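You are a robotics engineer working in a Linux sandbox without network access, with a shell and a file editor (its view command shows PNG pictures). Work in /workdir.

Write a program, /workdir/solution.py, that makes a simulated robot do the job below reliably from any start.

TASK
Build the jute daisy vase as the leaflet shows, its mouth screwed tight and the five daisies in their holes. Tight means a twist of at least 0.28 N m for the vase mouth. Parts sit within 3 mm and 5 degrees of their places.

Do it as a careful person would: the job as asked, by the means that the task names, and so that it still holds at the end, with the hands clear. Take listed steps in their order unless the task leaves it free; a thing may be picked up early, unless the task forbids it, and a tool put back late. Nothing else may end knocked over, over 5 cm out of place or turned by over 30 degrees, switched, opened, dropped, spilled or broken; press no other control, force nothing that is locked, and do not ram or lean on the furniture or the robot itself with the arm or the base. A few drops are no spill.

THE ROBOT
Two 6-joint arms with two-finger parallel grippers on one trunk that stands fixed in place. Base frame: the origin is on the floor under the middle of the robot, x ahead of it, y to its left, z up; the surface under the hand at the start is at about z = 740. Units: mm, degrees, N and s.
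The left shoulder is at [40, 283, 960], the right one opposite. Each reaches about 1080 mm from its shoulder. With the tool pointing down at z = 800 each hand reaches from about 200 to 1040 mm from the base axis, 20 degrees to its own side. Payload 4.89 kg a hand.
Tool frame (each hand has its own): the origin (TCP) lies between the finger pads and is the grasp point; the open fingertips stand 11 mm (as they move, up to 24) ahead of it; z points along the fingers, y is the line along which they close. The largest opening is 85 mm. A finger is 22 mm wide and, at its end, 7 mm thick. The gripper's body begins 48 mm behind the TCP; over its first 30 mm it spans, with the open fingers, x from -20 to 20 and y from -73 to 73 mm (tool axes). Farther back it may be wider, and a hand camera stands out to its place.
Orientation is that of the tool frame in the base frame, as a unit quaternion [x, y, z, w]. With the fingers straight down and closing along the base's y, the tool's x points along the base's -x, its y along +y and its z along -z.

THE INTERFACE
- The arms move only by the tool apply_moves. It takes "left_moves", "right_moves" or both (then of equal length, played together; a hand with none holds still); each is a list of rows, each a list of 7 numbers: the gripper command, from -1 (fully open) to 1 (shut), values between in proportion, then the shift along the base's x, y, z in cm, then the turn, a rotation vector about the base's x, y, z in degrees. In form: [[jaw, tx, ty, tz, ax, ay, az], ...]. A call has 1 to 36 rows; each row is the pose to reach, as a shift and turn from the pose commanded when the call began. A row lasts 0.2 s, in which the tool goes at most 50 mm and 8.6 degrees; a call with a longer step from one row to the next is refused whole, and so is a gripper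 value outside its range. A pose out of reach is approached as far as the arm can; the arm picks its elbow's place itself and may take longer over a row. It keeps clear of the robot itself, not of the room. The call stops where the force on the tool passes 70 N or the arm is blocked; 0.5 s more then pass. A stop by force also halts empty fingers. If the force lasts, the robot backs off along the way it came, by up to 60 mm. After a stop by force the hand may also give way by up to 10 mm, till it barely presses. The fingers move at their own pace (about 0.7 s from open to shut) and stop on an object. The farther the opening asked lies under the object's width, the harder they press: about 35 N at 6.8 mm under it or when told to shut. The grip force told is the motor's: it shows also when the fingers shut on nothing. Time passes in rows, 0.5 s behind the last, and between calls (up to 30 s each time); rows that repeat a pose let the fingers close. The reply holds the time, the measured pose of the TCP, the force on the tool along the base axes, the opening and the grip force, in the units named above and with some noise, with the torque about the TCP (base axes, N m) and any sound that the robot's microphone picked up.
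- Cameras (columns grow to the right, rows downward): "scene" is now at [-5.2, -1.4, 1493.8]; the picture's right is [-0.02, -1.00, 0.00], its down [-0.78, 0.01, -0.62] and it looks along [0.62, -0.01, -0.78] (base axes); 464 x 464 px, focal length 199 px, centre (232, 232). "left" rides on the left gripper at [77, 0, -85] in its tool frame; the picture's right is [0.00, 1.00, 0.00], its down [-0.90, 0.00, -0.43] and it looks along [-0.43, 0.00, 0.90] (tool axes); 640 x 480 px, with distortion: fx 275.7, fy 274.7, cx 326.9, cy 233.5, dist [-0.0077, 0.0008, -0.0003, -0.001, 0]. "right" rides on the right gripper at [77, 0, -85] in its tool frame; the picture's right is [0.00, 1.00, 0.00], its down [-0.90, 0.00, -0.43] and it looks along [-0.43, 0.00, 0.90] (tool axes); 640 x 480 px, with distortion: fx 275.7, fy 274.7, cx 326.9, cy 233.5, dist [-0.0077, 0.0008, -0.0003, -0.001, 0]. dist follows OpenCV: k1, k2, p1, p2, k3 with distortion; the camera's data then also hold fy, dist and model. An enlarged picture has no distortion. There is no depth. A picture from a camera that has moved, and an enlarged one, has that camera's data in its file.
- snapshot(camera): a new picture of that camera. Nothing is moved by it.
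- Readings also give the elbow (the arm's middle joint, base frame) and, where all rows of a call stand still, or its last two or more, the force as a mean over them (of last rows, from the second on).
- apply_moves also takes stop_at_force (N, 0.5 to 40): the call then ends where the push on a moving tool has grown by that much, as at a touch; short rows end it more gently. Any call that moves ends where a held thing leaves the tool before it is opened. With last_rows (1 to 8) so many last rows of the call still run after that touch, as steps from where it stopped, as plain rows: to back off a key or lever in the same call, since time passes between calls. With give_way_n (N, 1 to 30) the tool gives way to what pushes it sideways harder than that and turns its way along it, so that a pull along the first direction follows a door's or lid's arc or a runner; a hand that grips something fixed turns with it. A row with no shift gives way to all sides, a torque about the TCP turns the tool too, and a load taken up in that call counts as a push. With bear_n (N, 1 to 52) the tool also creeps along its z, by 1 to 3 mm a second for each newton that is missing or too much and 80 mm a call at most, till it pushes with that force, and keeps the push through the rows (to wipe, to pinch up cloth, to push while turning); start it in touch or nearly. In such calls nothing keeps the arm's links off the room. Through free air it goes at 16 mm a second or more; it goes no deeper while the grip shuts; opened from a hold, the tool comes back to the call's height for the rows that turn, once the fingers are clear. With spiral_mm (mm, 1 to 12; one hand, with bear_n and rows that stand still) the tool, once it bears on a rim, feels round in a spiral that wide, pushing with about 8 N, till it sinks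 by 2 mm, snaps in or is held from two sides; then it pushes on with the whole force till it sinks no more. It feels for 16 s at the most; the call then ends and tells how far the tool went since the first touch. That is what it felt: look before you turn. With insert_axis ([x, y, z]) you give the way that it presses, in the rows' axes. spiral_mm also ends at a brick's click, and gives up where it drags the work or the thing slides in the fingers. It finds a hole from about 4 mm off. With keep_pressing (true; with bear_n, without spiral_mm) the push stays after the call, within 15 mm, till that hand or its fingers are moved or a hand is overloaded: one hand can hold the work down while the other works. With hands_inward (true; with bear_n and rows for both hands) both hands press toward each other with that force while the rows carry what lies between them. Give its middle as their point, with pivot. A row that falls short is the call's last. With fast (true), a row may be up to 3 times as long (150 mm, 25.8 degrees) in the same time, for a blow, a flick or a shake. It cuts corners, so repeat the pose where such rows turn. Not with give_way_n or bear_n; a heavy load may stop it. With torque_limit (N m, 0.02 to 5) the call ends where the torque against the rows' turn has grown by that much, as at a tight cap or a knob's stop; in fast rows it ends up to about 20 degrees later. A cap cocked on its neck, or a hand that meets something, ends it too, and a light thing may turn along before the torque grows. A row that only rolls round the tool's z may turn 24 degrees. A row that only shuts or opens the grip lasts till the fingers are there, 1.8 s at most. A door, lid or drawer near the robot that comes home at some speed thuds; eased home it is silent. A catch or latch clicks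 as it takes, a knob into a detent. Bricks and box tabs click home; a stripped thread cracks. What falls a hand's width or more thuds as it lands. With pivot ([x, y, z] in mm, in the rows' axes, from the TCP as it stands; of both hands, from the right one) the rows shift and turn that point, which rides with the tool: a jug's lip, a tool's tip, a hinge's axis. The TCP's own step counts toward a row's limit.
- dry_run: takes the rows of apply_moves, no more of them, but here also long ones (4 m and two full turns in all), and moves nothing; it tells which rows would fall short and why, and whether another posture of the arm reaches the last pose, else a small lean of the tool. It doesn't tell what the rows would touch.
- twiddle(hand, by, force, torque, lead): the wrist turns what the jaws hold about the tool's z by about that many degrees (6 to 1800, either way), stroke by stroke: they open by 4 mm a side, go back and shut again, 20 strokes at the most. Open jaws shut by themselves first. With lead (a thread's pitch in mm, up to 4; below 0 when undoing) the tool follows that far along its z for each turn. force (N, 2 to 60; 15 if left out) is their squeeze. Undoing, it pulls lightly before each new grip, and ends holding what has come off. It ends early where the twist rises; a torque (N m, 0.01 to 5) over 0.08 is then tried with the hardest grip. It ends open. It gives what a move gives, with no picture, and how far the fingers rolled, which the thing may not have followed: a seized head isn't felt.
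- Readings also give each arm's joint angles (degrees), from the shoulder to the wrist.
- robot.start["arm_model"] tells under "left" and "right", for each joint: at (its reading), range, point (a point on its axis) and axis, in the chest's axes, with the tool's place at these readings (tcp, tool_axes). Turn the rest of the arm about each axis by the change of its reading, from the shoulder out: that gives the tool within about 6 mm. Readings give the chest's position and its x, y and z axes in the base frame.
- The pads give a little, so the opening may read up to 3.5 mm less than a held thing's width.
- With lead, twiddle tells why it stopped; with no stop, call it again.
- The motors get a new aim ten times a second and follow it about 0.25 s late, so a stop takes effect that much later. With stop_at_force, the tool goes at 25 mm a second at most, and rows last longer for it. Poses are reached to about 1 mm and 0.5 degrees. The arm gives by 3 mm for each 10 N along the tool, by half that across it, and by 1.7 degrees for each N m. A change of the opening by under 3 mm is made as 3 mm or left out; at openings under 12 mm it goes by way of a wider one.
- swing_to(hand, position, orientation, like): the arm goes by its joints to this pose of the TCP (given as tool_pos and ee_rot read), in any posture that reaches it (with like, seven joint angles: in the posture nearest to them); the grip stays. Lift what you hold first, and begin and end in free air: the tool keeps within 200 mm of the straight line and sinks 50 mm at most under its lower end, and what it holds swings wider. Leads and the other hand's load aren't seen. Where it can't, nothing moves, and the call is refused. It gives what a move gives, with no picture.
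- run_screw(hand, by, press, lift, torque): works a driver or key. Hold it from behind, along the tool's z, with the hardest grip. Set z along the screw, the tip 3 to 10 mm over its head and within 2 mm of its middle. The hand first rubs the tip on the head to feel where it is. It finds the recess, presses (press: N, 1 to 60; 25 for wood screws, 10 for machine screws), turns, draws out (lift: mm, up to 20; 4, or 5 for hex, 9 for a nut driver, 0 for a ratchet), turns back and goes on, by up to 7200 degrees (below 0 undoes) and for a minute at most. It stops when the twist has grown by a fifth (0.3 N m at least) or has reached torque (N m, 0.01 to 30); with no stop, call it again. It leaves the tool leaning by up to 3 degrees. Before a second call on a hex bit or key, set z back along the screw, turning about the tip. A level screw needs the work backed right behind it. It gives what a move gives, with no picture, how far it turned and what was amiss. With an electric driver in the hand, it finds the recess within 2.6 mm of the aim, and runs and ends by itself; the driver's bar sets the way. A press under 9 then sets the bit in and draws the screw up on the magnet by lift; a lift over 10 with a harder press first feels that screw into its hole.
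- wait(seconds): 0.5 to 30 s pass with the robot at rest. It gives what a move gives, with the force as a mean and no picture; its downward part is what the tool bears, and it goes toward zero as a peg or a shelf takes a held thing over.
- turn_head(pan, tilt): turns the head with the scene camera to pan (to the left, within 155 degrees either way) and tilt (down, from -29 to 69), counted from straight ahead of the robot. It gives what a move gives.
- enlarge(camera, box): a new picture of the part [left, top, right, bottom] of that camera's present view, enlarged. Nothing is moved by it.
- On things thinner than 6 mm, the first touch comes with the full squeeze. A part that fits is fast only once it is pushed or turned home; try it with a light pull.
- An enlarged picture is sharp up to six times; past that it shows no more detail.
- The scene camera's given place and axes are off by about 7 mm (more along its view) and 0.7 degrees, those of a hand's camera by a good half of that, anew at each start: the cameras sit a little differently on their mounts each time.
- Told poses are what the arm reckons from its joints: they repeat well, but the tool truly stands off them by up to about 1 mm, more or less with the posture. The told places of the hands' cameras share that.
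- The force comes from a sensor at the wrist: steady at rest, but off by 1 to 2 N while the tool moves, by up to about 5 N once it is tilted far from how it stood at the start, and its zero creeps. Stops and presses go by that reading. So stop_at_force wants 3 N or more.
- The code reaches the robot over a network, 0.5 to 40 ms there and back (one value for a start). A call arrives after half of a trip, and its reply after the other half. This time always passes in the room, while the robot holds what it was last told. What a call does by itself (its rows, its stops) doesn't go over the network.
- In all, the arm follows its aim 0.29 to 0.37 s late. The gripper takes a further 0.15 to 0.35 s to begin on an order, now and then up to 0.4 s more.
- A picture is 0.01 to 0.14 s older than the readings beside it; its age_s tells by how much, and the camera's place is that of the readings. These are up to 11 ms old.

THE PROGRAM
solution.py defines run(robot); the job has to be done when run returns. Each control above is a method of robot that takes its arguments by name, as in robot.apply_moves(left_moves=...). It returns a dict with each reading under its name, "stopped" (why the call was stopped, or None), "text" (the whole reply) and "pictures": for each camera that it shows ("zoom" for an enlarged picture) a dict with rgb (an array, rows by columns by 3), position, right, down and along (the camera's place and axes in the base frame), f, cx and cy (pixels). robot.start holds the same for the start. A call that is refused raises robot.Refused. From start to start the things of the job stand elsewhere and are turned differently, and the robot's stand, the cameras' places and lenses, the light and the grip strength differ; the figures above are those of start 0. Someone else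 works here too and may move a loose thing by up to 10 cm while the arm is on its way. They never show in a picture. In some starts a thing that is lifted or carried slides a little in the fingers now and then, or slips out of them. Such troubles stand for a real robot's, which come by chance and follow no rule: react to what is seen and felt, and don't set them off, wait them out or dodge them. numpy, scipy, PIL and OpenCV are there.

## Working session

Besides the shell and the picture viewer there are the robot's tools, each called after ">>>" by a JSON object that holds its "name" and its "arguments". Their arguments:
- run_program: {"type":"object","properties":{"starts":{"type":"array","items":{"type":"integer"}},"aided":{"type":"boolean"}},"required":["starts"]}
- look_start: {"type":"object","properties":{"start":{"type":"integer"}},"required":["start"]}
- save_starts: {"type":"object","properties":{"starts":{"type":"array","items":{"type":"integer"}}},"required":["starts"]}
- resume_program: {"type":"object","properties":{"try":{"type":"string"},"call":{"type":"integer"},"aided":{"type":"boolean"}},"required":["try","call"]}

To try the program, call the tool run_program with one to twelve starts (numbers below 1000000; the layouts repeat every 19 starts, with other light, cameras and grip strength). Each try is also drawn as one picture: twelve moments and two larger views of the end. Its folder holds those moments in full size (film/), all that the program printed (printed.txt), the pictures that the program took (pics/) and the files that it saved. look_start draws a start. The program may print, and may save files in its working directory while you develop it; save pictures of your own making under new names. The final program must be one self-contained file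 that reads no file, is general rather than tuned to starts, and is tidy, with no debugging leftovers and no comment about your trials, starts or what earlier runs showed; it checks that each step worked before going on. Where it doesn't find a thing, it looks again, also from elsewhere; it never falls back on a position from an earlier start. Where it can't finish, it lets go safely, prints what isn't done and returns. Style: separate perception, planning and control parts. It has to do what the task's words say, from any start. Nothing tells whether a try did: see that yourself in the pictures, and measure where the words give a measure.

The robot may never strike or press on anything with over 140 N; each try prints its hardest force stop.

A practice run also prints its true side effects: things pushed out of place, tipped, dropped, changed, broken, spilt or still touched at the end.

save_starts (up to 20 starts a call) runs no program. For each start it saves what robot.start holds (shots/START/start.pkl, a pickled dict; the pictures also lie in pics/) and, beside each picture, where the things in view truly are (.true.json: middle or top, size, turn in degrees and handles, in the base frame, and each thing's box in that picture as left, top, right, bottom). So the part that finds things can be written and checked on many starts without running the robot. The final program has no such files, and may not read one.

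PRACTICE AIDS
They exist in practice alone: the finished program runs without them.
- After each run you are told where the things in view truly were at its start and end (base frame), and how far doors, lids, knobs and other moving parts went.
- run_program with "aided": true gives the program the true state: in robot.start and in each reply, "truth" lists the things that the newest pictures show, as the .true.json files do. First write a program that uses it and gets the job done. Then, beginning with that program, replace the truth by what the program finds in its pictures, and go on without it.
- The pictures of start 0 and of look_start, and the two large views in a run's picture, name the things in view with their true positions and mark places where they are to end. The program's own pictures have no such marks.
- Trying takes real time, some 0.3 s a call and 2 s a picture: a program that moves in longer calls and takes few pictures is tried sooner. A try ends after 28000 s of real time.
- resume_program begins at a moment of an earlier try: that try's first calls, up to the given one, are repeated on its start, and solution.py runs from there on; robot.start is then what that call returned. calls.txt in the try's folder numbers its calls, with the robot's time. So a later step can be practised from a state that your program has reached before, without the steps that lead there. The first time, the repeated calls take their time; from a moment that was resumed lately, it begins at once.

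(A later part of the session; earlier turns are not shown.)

```bash
cd /workdir && wc -l src/*.py && cat src/70_job.py
```

```text
    19 src/10_head.py
    93 src/20_geometry.py
   171 src/22_kit.py
    70 src/24_world.py
   154 src/30_views.py
   153 src/32_edges.py
    66 src/34_fixtures.py
   318 src/36_parts.py
   159 src/38_close.py
   217 src/50_motion.py
   227 src/52_grasps.py
   176 src/60_control.py
   472 src/70_job.py
  2295 total
# ======================================================================================
# The job
# ======================================================================================

TIGHT = 0.28            # N m, as the task asks
TIGHTEN_TO = 0.7        # the mouth rubs on the rings before it is home, so the twist is taken well past that
SWEEP_SHIFTS = ((0, 0), (-200, 0), (60, 40), (-30, 260), (-220, 260))
PASSES = 16             # at building a part in or at setting things right, for each part


class Job:
    def __init__(self, robot):
        self.troubles = (Trouble, robot.Refused, ValueError)    # the last: pictures that give a fit nothing to go on
        self.arms = {side: Arm(robot, side) for side in (LEFT, RIGHT)}
        self.head = Head(robot)
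        self.world = None
        self.side = LEFT    # of the arm that was last at work
        self.ready = False  # whether the fixtures are found and the cameras calibrated
        self.stale = False  # whether the loose parts may have moved since they were listed
        self.tried = None   # the grasp that was last planned
        self.astray = False  # whether a part was taken up and has not been accounted for since

    # ---- getting about ----

    def travel(self, arm, goal):
        gap = arm.gap if arm.held else max(arm.gap, arm.asked_gap)
        rows = find_way(self.world, arm.side, arm.pose, goal, gap, arm.held)
        if rows is None:
            raise Trouble("there is no free way")
        if arm.play(rows):
            raise Trouble("the arm was stopped on its way")

    def park(self, arm):
        if norm(arm.pose.pos - home(arm.side).pos) < 20:
            return
        if self.world is None:
            arm.move(home(arm.side))
        else:
            self.travel(arm, home(arm.side))

    def use(self, side):
        self.park(self.arms[-side])
        self.side = side
        return self.arms[side]

    def back_off(self, arm):
        """Draws an empty hand back along its fingers, then any hand up till it and its load are clear."""
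        if arm.held is None:
            back = arm.pose @ Pose(-APPROACH * Z)
            now, then = clearances(self.world, Posture(arm.side, [arm.pose, back]), arm.gap).min(1)
            if then > min(now, 0):
                arm.move(back, 20.0)
        options = [arm.pose.shifted(lift * Z) for lift in range(0, 181, 10)]
        gap = arm.gap if arm.held else MAX_GAP
        free = clearances(self.world, Posture(arm.side, options), gap, load=arm.held).min(1) > 12
        if not free[0]:
            arm.move(options[np.argmax(free) if free.any() else 5], 20.0)

    # ---- looking round ----

    def sweep(self, shift=(0, 0)):
        """Pictures of the table from both hands; the pattern may be shifted ahead and outward."""
        views = []
        for side in (self.side, -self.side):
            arm = self.use(side)
            arm.asked_gap = MAX_GAP
            for pose in survey_poses(side, self.world.board([shift[0], side * shift[1], 0])):
                pose = nearest_free(self.world, side, pose, MAX_GAP)
                if pose is not None:
                    self.travel(arm, pose)
                    views.append(arm.look())
        return views

    def take_stock(self):
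        """Finds the board, the post, the leaflet and the parts, and calibrates the cameras on the way."""
        for arm in self.arms.values():
            self.park(arm)
        table = Box((450, -520, TABLE_Z), (950, 520, TABLE_Z)).surface()
        for points in (table, table * [1.2, 2, 1]):
            overview = self.head.look(points)
            rough = find_board([overview], (700, 0), (320, 400), range(-30, 31, 5))
            if rough is not None:
                break
        else:
            raise Unfinished("the board is not in sight")
        self.world = World(rough, Part(POST, rough.shifted(POST_HEIGHT * Z)))
        views = self.sweep()
        calibrate(views, rough(plane_grid([30, 0, 6], (230, 480), 0.8)))
        for arm in self.arms.values():
            refine_by_fingers(arm.camera, [view for view in views if view.camera is arm.camera])
        for view in views:
            view.pose = view.told @ view.camera.correction
        yaw = signed_angle(X, rough.rot[:, 0], Z)
        board = fit_board(views, find_board(views, rough.pos, (50, 50), yaw + np.arange(-6, 7, 2)) or rough)
        align_scene_camera(overview, board, rough)
        for camera in (self.head.camera, *(arm.camera for arm in self.arms.values())):
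            measure_blue(camera, [view for view in (overview, *views) if view.camera is camera], board)
        post = fit_part(views, POST, board.shifted(POST_HEIGHT * Z), [2, 2, 0, 0, 0, 0], (4, 3, 2, 1))
        self.world, self.ready, self.stale = World(board, post), True, False
        self.list_parts(views)

    def list_parts(self, views, shift=(0, 0), lost=None):
        """Adds what a sweep shows to what is known of the loose parts."""
        world = self.world
        world.leaflet = world.leaflet or find_leaflet(views, world.board)
        wanted = [step.kind for step in world.steps_left()]
        centre, reach = world.board([shift[0] - 25, 0, 0]), (245, 500 + shift[1])
        found = find_parts(views, replace(world, loose=[]), wanted, centre, reach, lost)
        world.loose = choose(found + world.loose, wanted)

    def search(self, kind, glimpsed=()):
        """Looks over the table again, and farther out till all parts of this kind show. Tells whether they do."""
        for part in self.world.loose:
            part.score = FAINT
        self.world.loose += glimpsed
        wanted = sum(step.kind is kind for step in self.world.steps_left())
        for shift in SWEEP_SHIFTS:
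            self.list_parts(self.sweep(shift), shift, kind)
            if sum(part.kind is kind and part.score > SURE for part in self.world.loose) >= wanted:
                return True
        return False

    def look_from_two_sides(self, arm, part, tool):
        """Two pictures of a part, from near a tool pose."""
        kind = part.kind
        arm.asked_gap = MAX_GAP
        poses = look_poses(self.world, arm.side, tool, part.pose((kind.top + kind.bottom) / 2 * Z), MAX_GAP)
        if poses is None:
            raise Trouble("there is no room to look at it")
        views = []
        for pose in sorted(poses, key=lambda p: norm(p.pos - arm.pose.pos)):
            self.travel(arm, pose)
            views.append(arm.look(np.vstack(part.hulls(30))))
        return views

    def look_at_vase(self, arm, part):
        """Pictures of a part on or over the vase, from the hand and from the head.

        Once the block is in, both are set right by it.
        """
        blocks = [other for other in self.world.built if other.kind is BLOCK]
        points = np.vstack([hull for other in (part, *blocks) for hull in other.hulls(10 if blocks else 20)])
        views = [arm.look(points), self.head.look(points)]
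        views[1].hide_hand(arm.pose, arm.gap)
        for block, (view, bare) in product(blocks, zip(views, without(views, part.hulls(1.5) + self.world.flowers()))):
            view.pose = view.pose.shifted(-block_offset(bare, block))
        return views

    # ---- picking up and putting down ----

    def choose_move(self, step):
        """The part to take next and how: one of the step's kind, or else one that lies in its way."""
        world, sides = self.world, [self.side, -self.side]
        if not any(part.kind is step.kind for part in world.loose):
            self.search(step.kind)
        wanted = [part for part in world.loose if part.kind is step.kind]
        if not wanted:
            raise Unfinished(f"no {step.kind.name} is to be found")
        plans = [(part, plan) for part in wanted for plan in [plan_move(world, step, part, sides)] if plan]
        if plans:
            return min(plans, key=lambda pair: pair[1].grasp.cost + 10 * (not pair[1].builds))
        points = np.vstack(wanted[0].hulls())
        for part in sorted(world.loose, key=lambda other: other.distance(points).min())[1:3]:
            if part.distance(points).min() < 60 and (plan := plan_move(world, None, part, sides)):
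                return part, plan
        world.failed.clear()
        raise Trouble("there is no room to grasp it")

    def pick(self, arm, part, grasp):
        arm.set_gap(grasp.opening)
        self.travel(arm, grasp.tool @ Pose(-APPROACH * Z))
        if not is_there(arm.look(np.vstack(part.hulls(20))), part):
            self.world.loose.remove(part)
            raise Trouble("it has been moved")
        touched = arm.feel(grasp.tool, 7.0)
        if touched and norm(arm.pose.pos - grasp.tool.pos) > 2.5:
            raise Trouble("the fingers met something on their way")
        if not arm.grip(grasp.width, part.kind.pinch):
            arm.set_gap(grasp.opening)
            raise Trouble("the fingers did not close on it")
        arm.held = Part(part.kind, arm.pose.inverse() @ part.pose)
        self.world.loose.remove(part)
        self.astray = True
        arm.move(arm.pose.shifted(30 * Z), 10.0)
        self.back_off(arm)

    def set_down(self, arm, tool=None):
        """Lowers the held part to a tool pose, or else onto what lies under it, and lets it go."""
        arm.feel(tool or Pose(at_height(arm.pose.pos, TABLE_Z), arm.pose.rot), 4.0)
        part = Part(arm.held.kind, arm.pose @ arm.held.pose, SURE)
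        arm.release(10)
        self.world.loose.append(part)
        self.astray = False
        self.back_off(arm)

    def put_down(self, arm):
        """Lays the held part on a free spot, if there is a way to one."""
        world, held = self.world, arm.held
        for goal in (goal for handy in (True, False) for goal in rest_poses(world, arm.side, held, arm.gap, handy)):
            tool = goal @ held.pose.inverse()
            if find_way(world, arm.side, arm.pose, tool.shifted(25 * Z), arm.gap, held):
                self.travel(arm, tool.shifted(25 * Z))
                self.set_down(arm, tool)
                return
        self.set_down(arm)
        raise Trouble("there was no way to a free spot")

    # ---- building in ----

    def see_held_daisy(self, arm, slide, swing):
        views = self.look_at_vase(arm, Part(arm.held.kind, arm.pose @ arm.held.pose))
        return fit_held_daisy(without(views, self.world.flowers()), arm.held, arm.pose, arm.gap, slide, swing)

    def measure(self, arm, base):
        """Sees how the held part sits in the fingers, against the thing that it goes on.

        Returns how far the part's lower end was from where it was thought to be.
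        """
        held = arm.held
        expected = Part(held.kind, arm.pose @ held.pose)
        if held.kind.shape == "daisy":
            seen = self.see_held_daisy(arm, 12, 42)
        else:
            view = arm.look(np.vstack([*expected.hulls(8), base.hulls(6)[0]]))
            found = fit_base(without([view], expected.hulls(1.5))[0], base)
            base.pose = found.pose if found.score > 0.3 else base.pose
            seen = fit_held([view], held, arm.pose, arm.gap)
        if seen.score < SURE:
            raise Trouble("it can't be made out in the fingers")
        held.pose = arm.pose.inverse() @ seen.pose
        return norm(seen.pose(held.kind.bottom * Z) - expected.pose(held.kind.bottom * Z))

    def line_up(self, arm, step):
        """Brings the held part just over its way in. Returns its seat."""
        world, held, base = self.world, arm.held, self.world.base_of(step)
        for _ in range(3):
            seat = seat_spin(world, arm.side, held, free_seat(world, step), arm.roll, -0.5)
            if seat is None:
                raise Trouble("it sits askew in the fingers")
            place, tool = base.pose.inverse() @ seat, seat @ held.pose.inverse()
            self.travel(arm, tool.shifted(hover_shift(world, held.kind, seat, tool)))
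            if self.measure(arm, base) < 5:
                break
        entry = base.pose @ place.shifted((base.kind.top + 5 - place.pos[2] - held.kind.bottom) * Z)
        tool = entry @ held.pose.inverse()
        arm.move(Pose(at_height(tool.pos, arm.pose.pos[2]), tool.rot), 15.0)
        if held.kind is not TALL:   # its way down leads between the other heads, which would hide its stem
            arm.feel(tool, 5.0)
        if held.kind in (SHORT, MIDDLING):
            seen = self.see_held_daisy(arm, 3, 3)
            if seen.score > SURE:
                held.pose = arm.pose.inverse() @ seen.pose
                arm.move(entry @ held.pose.inverse())
        return base.pose @ place

    def slide_down(self, arm, seat):
        """Takes a ring down the post as far as the hand can follow. Tells whether it went on.

        The grip flattens the ring, and the post's cone makes it round again.
        """
        ring, tool = arm.held.kind, seat @ arm.held.pose.inverse()
        entered = tool.shifted((self.world.post.pose.pos[2] - 9 - seat.pos[2] - ring.bottom) * Z)
        if arm.creep(entered, 15.0):
            arm.feel_round(12, 3)
            if arm.pose.pos[2] > entered.pos[2] + 1:
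                return False
        low = tool.pos[2] + lowest_stand(self.world, arm.side, tool, 2 * ring.radius + 8)
        for _ in range(3):
            arm.feel(Pose(at_height(arm.aim, low), tool.rot), 20.0)
            if arm.pose.pos[2] < low + 4:
                break
            arm.feel_round(12, 2)
        arm.release(8)
        return True

    def set_on(self, arm, seat):
        """Sets the mouth or the block into its seat. Tells whether it got there."""
        tool = seat @ arm.held.pose.inverse()
        arm.creep(arm.pose.shifted(-4 * Z), 6.0)
        for _ in range(2):
            arm.feel(tool.shifted(-2.5 * Z), 6.0)
            if arm.pose.pos[2] < tool.pos[2] + 1.5:
                arm.release(10)
                return True
            arm.feel_round(8, 3)
            tool = Pose(at_height(arm.pose.pos, tool.pos[2]), tool.rot)
        return False

    def plant(self, arm, seat):
        """Lowers a daisy's stem into its hole. Tells whether it met the hole's bottom."""
        kind, tool = arm.held.kind, seat @ arm.held.pose.inverse()
        if kind is TALL and not arm.probe(tool.shifted(widest_pass(self.world, seat) + (HOLE_DEPTH + 8) * Z)):
            return False
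        entered = arm.probe(tool.shifted((HOLE_DEPTH - 5) * Z))
        if not entered or not arm.feel(entered.shifted(-HOLE_DEPTH * Z), 4.0) or arm.pose.pos[2] > tool.pos[2] + 6:
            return False
        arm.release(12 if kind is TALL else 7)
        if kind is TALL:    # it leans too far if it settles in a corner of its hole, so the pads centre it once more
            for spare in (1, 12):
                arm.set_gap(2 * kind.radius + spare)
        return True

    def insert(self, arm, step):
        seat_it = {"ring": self.slide_down, "daisy": self.plant}.get(step.kind.shape, self.set_on)
        for _ in range(3):
            if seat_it(arm, self.line_up(arm, step)):
                return
            arm.move(arm.pose.shifted(8 * Z), 4.0)
            self.back_off(arm)
        raise Trouble("it does not go in")

    def tighten(self, arm, rise):
        """Screws the mouth down stroke by stroke from so far up its thread, till it bears the twist."""
        cup, post = MOUTH.bodies[0], self.world.post.pose
        width = 2 * cup.radius
        grip = post(((cup.low + cup.high) / 2 - TIP_DEPTHS["mouth"][0] + tip_ahead(width)) * Z)
        left, borne = rise / THREAD_PITCH * 360, 0.0
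        arm.asked_gap = width + 10
        while borne < TIGHTEN_TO and left > -500:
            level = Pose(grip + max(left, 0) / 360 * THREAD_PITCH * Z, turn_onto(arm.pose.axis, -Z) @ arm.pose.rot)
            arm.move(level @ Pose(rot=turn(Z, -arm.roll - STROKE_END)), 20.0)
            if not arm.grip(width, MOUTH.pinch):
                arm.release(20)
                raise Trouble("the fingers did not close on it")
            stroke = min(left - 50, 2 * STROKE_END)
            if stroke < 5 or arm.screw(stroke, 20.0, TIGHT) or stroke < 2 * STROKE_END:
                borne = max(borne, arm.wind_up(TIGHTEN_TO))
            left -= max(arm.roll + STROKE_END, 60)
            arm.release(10)
        if borne < TIGHT + 0.05:
            raise Trouble("it does not get tight")
        print(f"The mouth is tight: it bore {borne:.2f} N m.")

    def see_seated(self, views, kind, seat):
        if kind.shape == "daisy":
            return fit_planted(views, kind, seat, self.world.built)
        if kind.shape == "ring":
            post = Cylinder(kind.top + 9, self.world.post.pose.pos[2] - seat.pos[2], 14.5)
            views = without(views, [seat(post.surface())])
        return fit_built(views, kind, seat)

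    def count_in(self, seen, seat):
        pos = at_height(seen.pose.pos, seat.pos[2])
        axis = seen.pose.axis if seen.kind.shape == "daisy" else Z
        self.world.built.append(Part(seen.kind, Pose(pos, frame(axis, seen.pose.rot[:, 0]))))
        self.astray, self.world.failed = False, []

    def finish(self, arm, step, rise=THREAD_LENGTH):
        """Screws the part down if it is the mouth, draws the hand clear, and checks that the part sits right."""
        seat = final_seat(self.world, step)
        with self.world.reserved(step.kind, seat) as part:
            if step.kind is MOUTH:
                self.tighten(arm, rise)
            self.back_off(arm)
            seen = self.see_seated(self.look_at_vase(arm, part), step.kind, seat)
        if not sits_in(seen, seat):
            raise Trouble("it does not sit in its place")
        self.count_in(seen, seat)

    # ---- the order of the work ----

    def advance(self, step):
        """Takes one part and builds it in, or moves it to a better spot."""
        world = self.world
        part, plan = self.choose_move(step)
        arm, self.tried = self.use(plan.grasp.side), plan.grasp
        seen = refit(without(self.look_from_two_sides(arm, part, plan.grasp.tool), world.flowers()), part)
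        if seen.score < SURE:
            world.loose.remove(part)
            raise Trouble("it is not where it was")
        part.pose = seen.pose
        if seen.kind is not part.kind:
            for other in world.loose:
                other.kind = part.kind if other.kind is seen.kind else other.kind
            part.kind = seen.kind
            return
        plan = plan_move(world, step if part.kind is step.kind else None, part, [arm.side], plan.grasp.tool)
        if plan is None:
            world.failed.append(self.tried)
            return
        self.tried = plan.grasp
        self.pick(arm, part, plan.grasp)
        if plan.builds:
            self.insert(arm, step)
            self.finish(arm, step)
        else:
            self.put_down(arm)

    def inspect(self, step):
        """Looks for a part that has got away: in its seat first, then on the vase and on the table.

        If it shows only faintly in its seat, it counts as being there when it is nowhere else.
        """
        world, kind, arm = self.world, step.kind, self.arms[self.side]
        seat, above = final_seat(world, step), THREAD_LENGTH * (kind is MOUTH)
        with world.reserved(kind, seat) as part:
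            self.back_off(arm)
            views = self.look_from_two_sides(arm, part, Pose(seat.pos, DOWN))[:1] + self.look_at_vase(arm, part)
            seen = self.see_seated(views, kind, seat)
            if not sits_in(seen, seat, above):
                caught = fit_caught(views, replace(world, unsure=[]), kind)
                found = self.search(kind, [caught] if caught.score > SURE else [])
                if found or not sits_in(seen, seat, above, doubt=0.15):
                    self.astray = False
                    return
            if kind is MOUTH:
                self.travel(self.use(arm.side), Pose(seat.pos + 70 * Z, DOWN))
        if kind is MOUTH:
            self.finish(arm, step, seen.pose.pos[2] - seat.pos[2])
        else:
            self.count_in(seen, seat)

    def let_go(self, arm):
        self.back_off(arm)
        if arm.held is not None:
            self.put_down(arm)

    def recover(self, step):
        """After trouble: frees the hand and finds out where the parts are."""
        arm = self.arms[self.side]
        if self.tried is not None:
            self.world.failed.append(self.tried)
            self.tried = None
        if arm.held is not None or not self.astray:
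            self.let_go(arm)
        if self.astray:
            self.inspect(step)
        else:
            self.search(step.kind)
        self.stale = False

    def build(self):
        passes = Counter()
        while not self.ready or self.world.steps_left():
            step = self.world.steps_left()[0] if self.ready else STEPS[0]
            passes[step.kind] += 1
            if passes[step.kind] > PASSES * STEPS.count(step):
                raise Unfinished(f"the {step.kind.name} could not be built in")
            try:
                if not self.ready:
                    self.take_stock()
                elif self.stale:
                    self.recover(step)
                else:
                    self.advance(step)
            except self.troubles as trouble:
                print(f"{step.kind.name}: {trouble}; looking again.")
                self.stale = True

    def leave(self):
        """Ends with both hands empty and clear of the work."""
        arm = self.arms[self.side]
        with suppress(*self.troubles):
            if self.world and (self.stale or arm.held is not None):
                self.let_go(arm)
        with suppress(*self.troubles):
            if arm.held is not None:
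                self.set_down(arm)
        for arm in self.arms.values():
            with suppress(*self.troubles):
                self.park(arm)


def run(robot):
    job = Job(robot)
    try:
        job.build()
        print("The vase is built.")
    except Unfinished as reason:
        left = ", ".join(step.kind.name for step in (job.world.steps_left() if job.world else STEPS))
        print(f"Stopped, as {reason}. Not built in: {left}.")
    job.leave()
```

```bash
cd /workdir && cat src/10_head.py src/24_world.py exp/log.py
```

```text
"""Builds the jute daisy vase: five rings, the screwed mouth, the stem block and five daisies.

Parts of this file: kit and geometry, perception, planning, control, and the job itself.
Lengths are in mm and angles in degrees; poses are in the base frame unless said otherwise.
"""
from collections import Counter
from contextlib import contextmanager, suppress
from copy import copy
from dataclasses import dataclass, field, replace
from functools import lru_cache
from itertools import combinations, product

import cv2
import numpy as np
from scipy import ndimage
from scipy.optimize import least_squares
from scipy.spatial.transform import Rotation


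@dataclass(eq=False)
class World:
    """What the robot knows of the table: the fixtures, the loose parts and the parts built in."""
    board: Pose
    post: Part
    leaflet: Pose = None
    loose: list = field(default_factory=list)
    built: list = field(default_factory=list)
    failed: list = field(default_factory=list)      # grasps that have led to trouble in the present step
    unsure: list = field(default_factory=list)      # parts that may or may not be in their seats

    def steps_left(self):
        steps = list(STEPS)
        for part in self.built:
            steps.remove(next(step for step in steps if step.kind is part.kind))
        return steps

    def base_of(self, step):
        return next(part for part in [self.post, *self.built] if part.kind is step.base)

    def vase_top(self):
        return max(part.pose.pos[2] + part.kind.top for part in [self.post, *self.built])

    def grounded(self, points):
        """The points on the board or the table that lie under the given ones."""
        on_board = np.all(np.abs(self.board.local(points)[..., :2]) < BOARD.high[:2], -1)
        return points * [1, 1, 0] + np.where(on_board, BOARD_Z, TABLE_Z)[..., None] * Z

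    def flowers(self):
        """The hulls of the daisies that stand in the vase."""
        return [hull for part in self.built if part.kind in DAISY_KINDS for hull in part.hulls(1)]

    @contextmanager
    def reserved(self, kind, seat):
        """Keeps the hands clear of a seat in which a part may be."""
        part = Part(kind, seat)
        self.unsure.append(part)
        try:
            yield part
        finally:
            self.unsure.remove(part)

    def leaflet_face(self):
        return self.leaflet @ Pose(rot=turn(Y, LEAFLET_LEAN))

    def fixture_hulls(self):
        hulls = [self.board(box.surface()) for box in (NEST, RACK)]
        return hulls if self.leaflet is None else [*hulls, self.leaflet_face()(LEAFLET.surface(30))]

    def fixture_distances(self, points):
        local = self.board.local(points)
        distances = [np.minimum(points[..., 2] - TABLE_Z, BOARD.distance(local)), NEST.distance(local),
                     RACK.distance(local), Cylinder(-POST_HEIGHT, 0, 14).distance(self.post.pose.local(points))]
        if self.leaflet is not None:
            distances += [LEAFLET.distance(self.leaflet_face().local(points)),
                          WALL_BEHIND_LEAFLET - self.leaflet.local(points)[..., 0]]
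        return distances

    def distances(self, points, without=()):
        """How far the points are from each thing; parts that are far from all of them are left out."""
        flat = points.reshape(-1, 3)
        around = Box(flat.min(0, initial=np.inf), flat.max(0, initial=-np.inf))
        near = [part for part in self.loose + self.built + self.unsure if part not in without
                and around.distance(part.pose.pos) < 30 + max(part.kind.radius + 5, -part.kind.bottom)]
        return np.array(self.fixture_distances(points) + [part.distance(points) for part in near])

    def distance(self, points, without=()):
        return self.distances(points, without).min(0)




# ---- dev logging ----
import pickle as _pk, time as _t, os as _os, traceback as _tb
np.set_printoptions(precision=2, suppress=True, linewidth=200)
_S = {'n': 0, 'clock': 0, 'truth': None, 'k': 0, 'job': None}
_print = print
def _log(*a):
    with open('log.txt', 'a') as f: _print(f"[{_S['n']} {_S['clock']:.0f}]", *a, file=f)
def print(*a):
    _log('PRINT', *a); _print(f"[{_S['n']}]", *a)
class _Robot:
    def __init__(s, r): s._r = r; s.start = r.start; s.Refused = r.Refused
    def __getattr__(s, name):
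        f = getattr(s._r, name)
        def call(**kw):
            _S['n'] += 1
            r = f(**kw); _S['clock'] = r.get('clock', _S['clock'])
            if r.get('truth'): _S['truth'] = r['truth']
            if r.get('stopped'): _log('   stop:', r['stopped'][:150])
            for l in r['text'].split('\n'):
                if 'heard' in l or 'rolled' in l or 'short' in l[:60] or 'went since' in l: _log('   >>', l[:200])
            return r
        return call
def _near(kind, pos):
    w = {'stem': 'five', 'vase': 'vase m', 'post': 'vase f'}.get(kind.name.split()[0], kind.name.split()[0])
    T = [t for t in _S['truth'] or [] if t['name'].startswith(w)]
    if not T: return ''
    t = min(T, key=lambda t: norm(np.array(t['centre']) - pos))
    return f"err {pos - t['centre']} true tilt {t['tilt']} yaw {t['yaw']}"
def _p(p): return f"{p.kind.name} at {p.pose.pos} tilt {angle_between(p.pose.axis, Z):.1f} score {p.score:.2f} " + _near(p.kind, p.pose((p.kind.top + p.kind.bottom) / 2 * Z))
def _pack(o):
    if isinstance(o, View): return ('V', o.rgb.astype(np.uint8), np.packbits(o.valid > 0.5), o.f, o.centre, _pack(o.told), _pack(o.pose), o.camera.name, _pack(o.camera.correction), o.camera.blue)
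    if isinstance(o, Pose): return ('P', o.pos, o.rot)
    if isinstance(o, Part): return ('T', o.kind.name, _pack(o.pose), o.score)
    if isinstance(o, Kind): return ('K', o.name)
    if isinstance(o, World): return ('W', *(_pack(x) for x in (o.board, o.post, o.leaflet, o.loose, o.built)))
    if isinstance(o, (list, tuple)): return [_pack(x) for x in o]
    return o
def _wrap(name, show, save=True):
    f = globals()[name]
    def g(*a, **k):
        packed = _pack(a) if save else None
        t = _t.process_time(); r = f(*a, **k); _log(' ', name, show(r, *a), f'({_t.process_time() - t:.1f}s)')
        if save:
            _S['k'] += 1
            _pk.dump((packed, _pack(r), _S['truth']), open(f"d{_S['n']:03d}_{name}{_S['k']}.pkl", 'wb'))
        return r
    globals()[name] = g
_wrap('refit', lambda r, v, p: _p(r) + f' moved {norm(r.pose.pos - p.pose.pos):.1f}')
_wrap('fit_base', lambda r, v, b: f'{v.camera.name} {b.kind.name} shift {r.pose.pos - b.pose.pos} score {r.score:.2f}')
for _n in ('fit_held', 'fit_held_daisy'): _wrap(_n, lambda r, v, h, t, *a: _p(r) + f' slid {t.local(r.pose.pos) - h.pose.pos} turned {rotation_vector(t.rot.T @ r.pose.rot @ h.pose.rot.T)}')
_wrap('block_offset', lambda r, v, b: f'{v.camera.name} {r}')
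_wrap('is_there', lambda r, v, p: f'{r} {fit_part([v], p.kind, p.pose, [0.7, 0.7, 0.7, 1, 1, 1], FINE[1:]).score:.2f}')
for _n in ('fit_built', 'fit_planted'): _wrap(_n, lambda r, v, k, s, *a: _p(r) + f' off {r.pose.pos - s.pos}')
_wrap('fit_caught', lambda r, *a: _p(r))
_wrap('find_parts', lambda r, *a: ''.join('\n      ' + _p(p) for p in r))
_wrap('plan_move', lambda r, w, st, p, *a: 'None' if r is None else f'{p.kind.name} side {r.grasp.side} builds {r.builds} slant {r.grasp.slant} lean {angle_between(r.grasp.tool.axis, -Z):.0f} w {r.grasp.width} cost {r.grasp.cost:.1f}', False)
def _wrapm(cls, name, show):
    f = getattr(cls, name)
    def g(s, *a, **k):
        r = f(s, *a, **k); _log(' ', name, show(s, r, *a)); return r
    setattr(cls, name, g)
_wrapm(Arm, 'feel', lambda s, r, g, f: f'{r} left {s.pose.pos - g.pos} F {s.force} gap {s.gap} sq {s.squeeze}')
_wrapm(Arm, 'grip', lambda s, r, w, u: f'{r} gap {s.gap} of {w} squeeze {s.squeeze}')
_wrapm(Arm, 'screw', lambda s, r, d, *a: f'{d:.0f} {r} roll {s.roll:.0f} F {s.force}')
_wrapm(Arm, 'wind_up', lambda s, r, t: f'{r:.2f}')
_KINDS = {k.name: k for k in (*ROUND_KINDS, *DAISY_KINDS, POST)}
def _unpack(o):
    if isinstance(o, list): return [_unpack(x) for x in o]
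    if isinstance(o, tuple) and o and isinstance(o[0], str):
        if o[0] == 'P': return Pose(o[1], o[2])
        if o[0] == 'T': return Part(_KINDS[o[1]], _unpack(o[2]), o[3])
        if o[0] == 'K': return _KINDS[o[1]]
        if o[0] == 'W': return World(*(_unpack(x) for x in o[1:]))
        if o[0] == 'V':
            v = View.__new__(View); v.derived = {}; v.rgb = o[1].astype(np.float32); h, w = v.rgb.shape[:2]
            v.valid = np.unpackbits(o[2])[:h * w].reshape(h, w).astype(np.float32); v.f, v.centre = o[3], o[4]
            v.told, v.pose = _unpack(o[5]), _unpack(o[6]); v.camera = Camera(o[7], _unpack(o[8]), o[9]); return v
    return o
_RESUME = None
_stock = Job.take_stock
def _take_stock(s):
    if _RESUME is None: return _stock(s)
    import base64
    w, s.side, cams = _pk.loads(base64.b64decode(_RESUME[1])); s.world = _unpack(w); s.ready = True
    for c in (s.head.camera, *(a.camera for a in s.arms.values())): c.correction, c.blue = _unpack(cams[c.name][0]), cams[c.name][1]
    for a in s.arms.values(): a.asked_gap = a.gap
Job.take_stock = _take_stock
def _state(job):
    _pk.dump((_pack(job.world), job.side, {c.name: (_pack(c.correction), c.blue) for c in (job.head.camera, *(a.camera for a in job.arms.values()))}), open(f"s{_S['n']:03d}.pkl", 'wb'))
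_adv = Job.advance
def _advance(s, step):
    _log('STEP', step.kind.name); _state(s); return _adv(s, step)
Job.advance = _advance
_run = run
def run(robot):
    r = _Robot(robot)
    if _RESUME: _S['n'] = _RESUME[0]; r.start = r.wait(seconds=0.5)
    try: _run(r)
    except Exception: print(_tb.format_exc()[-900:])
```

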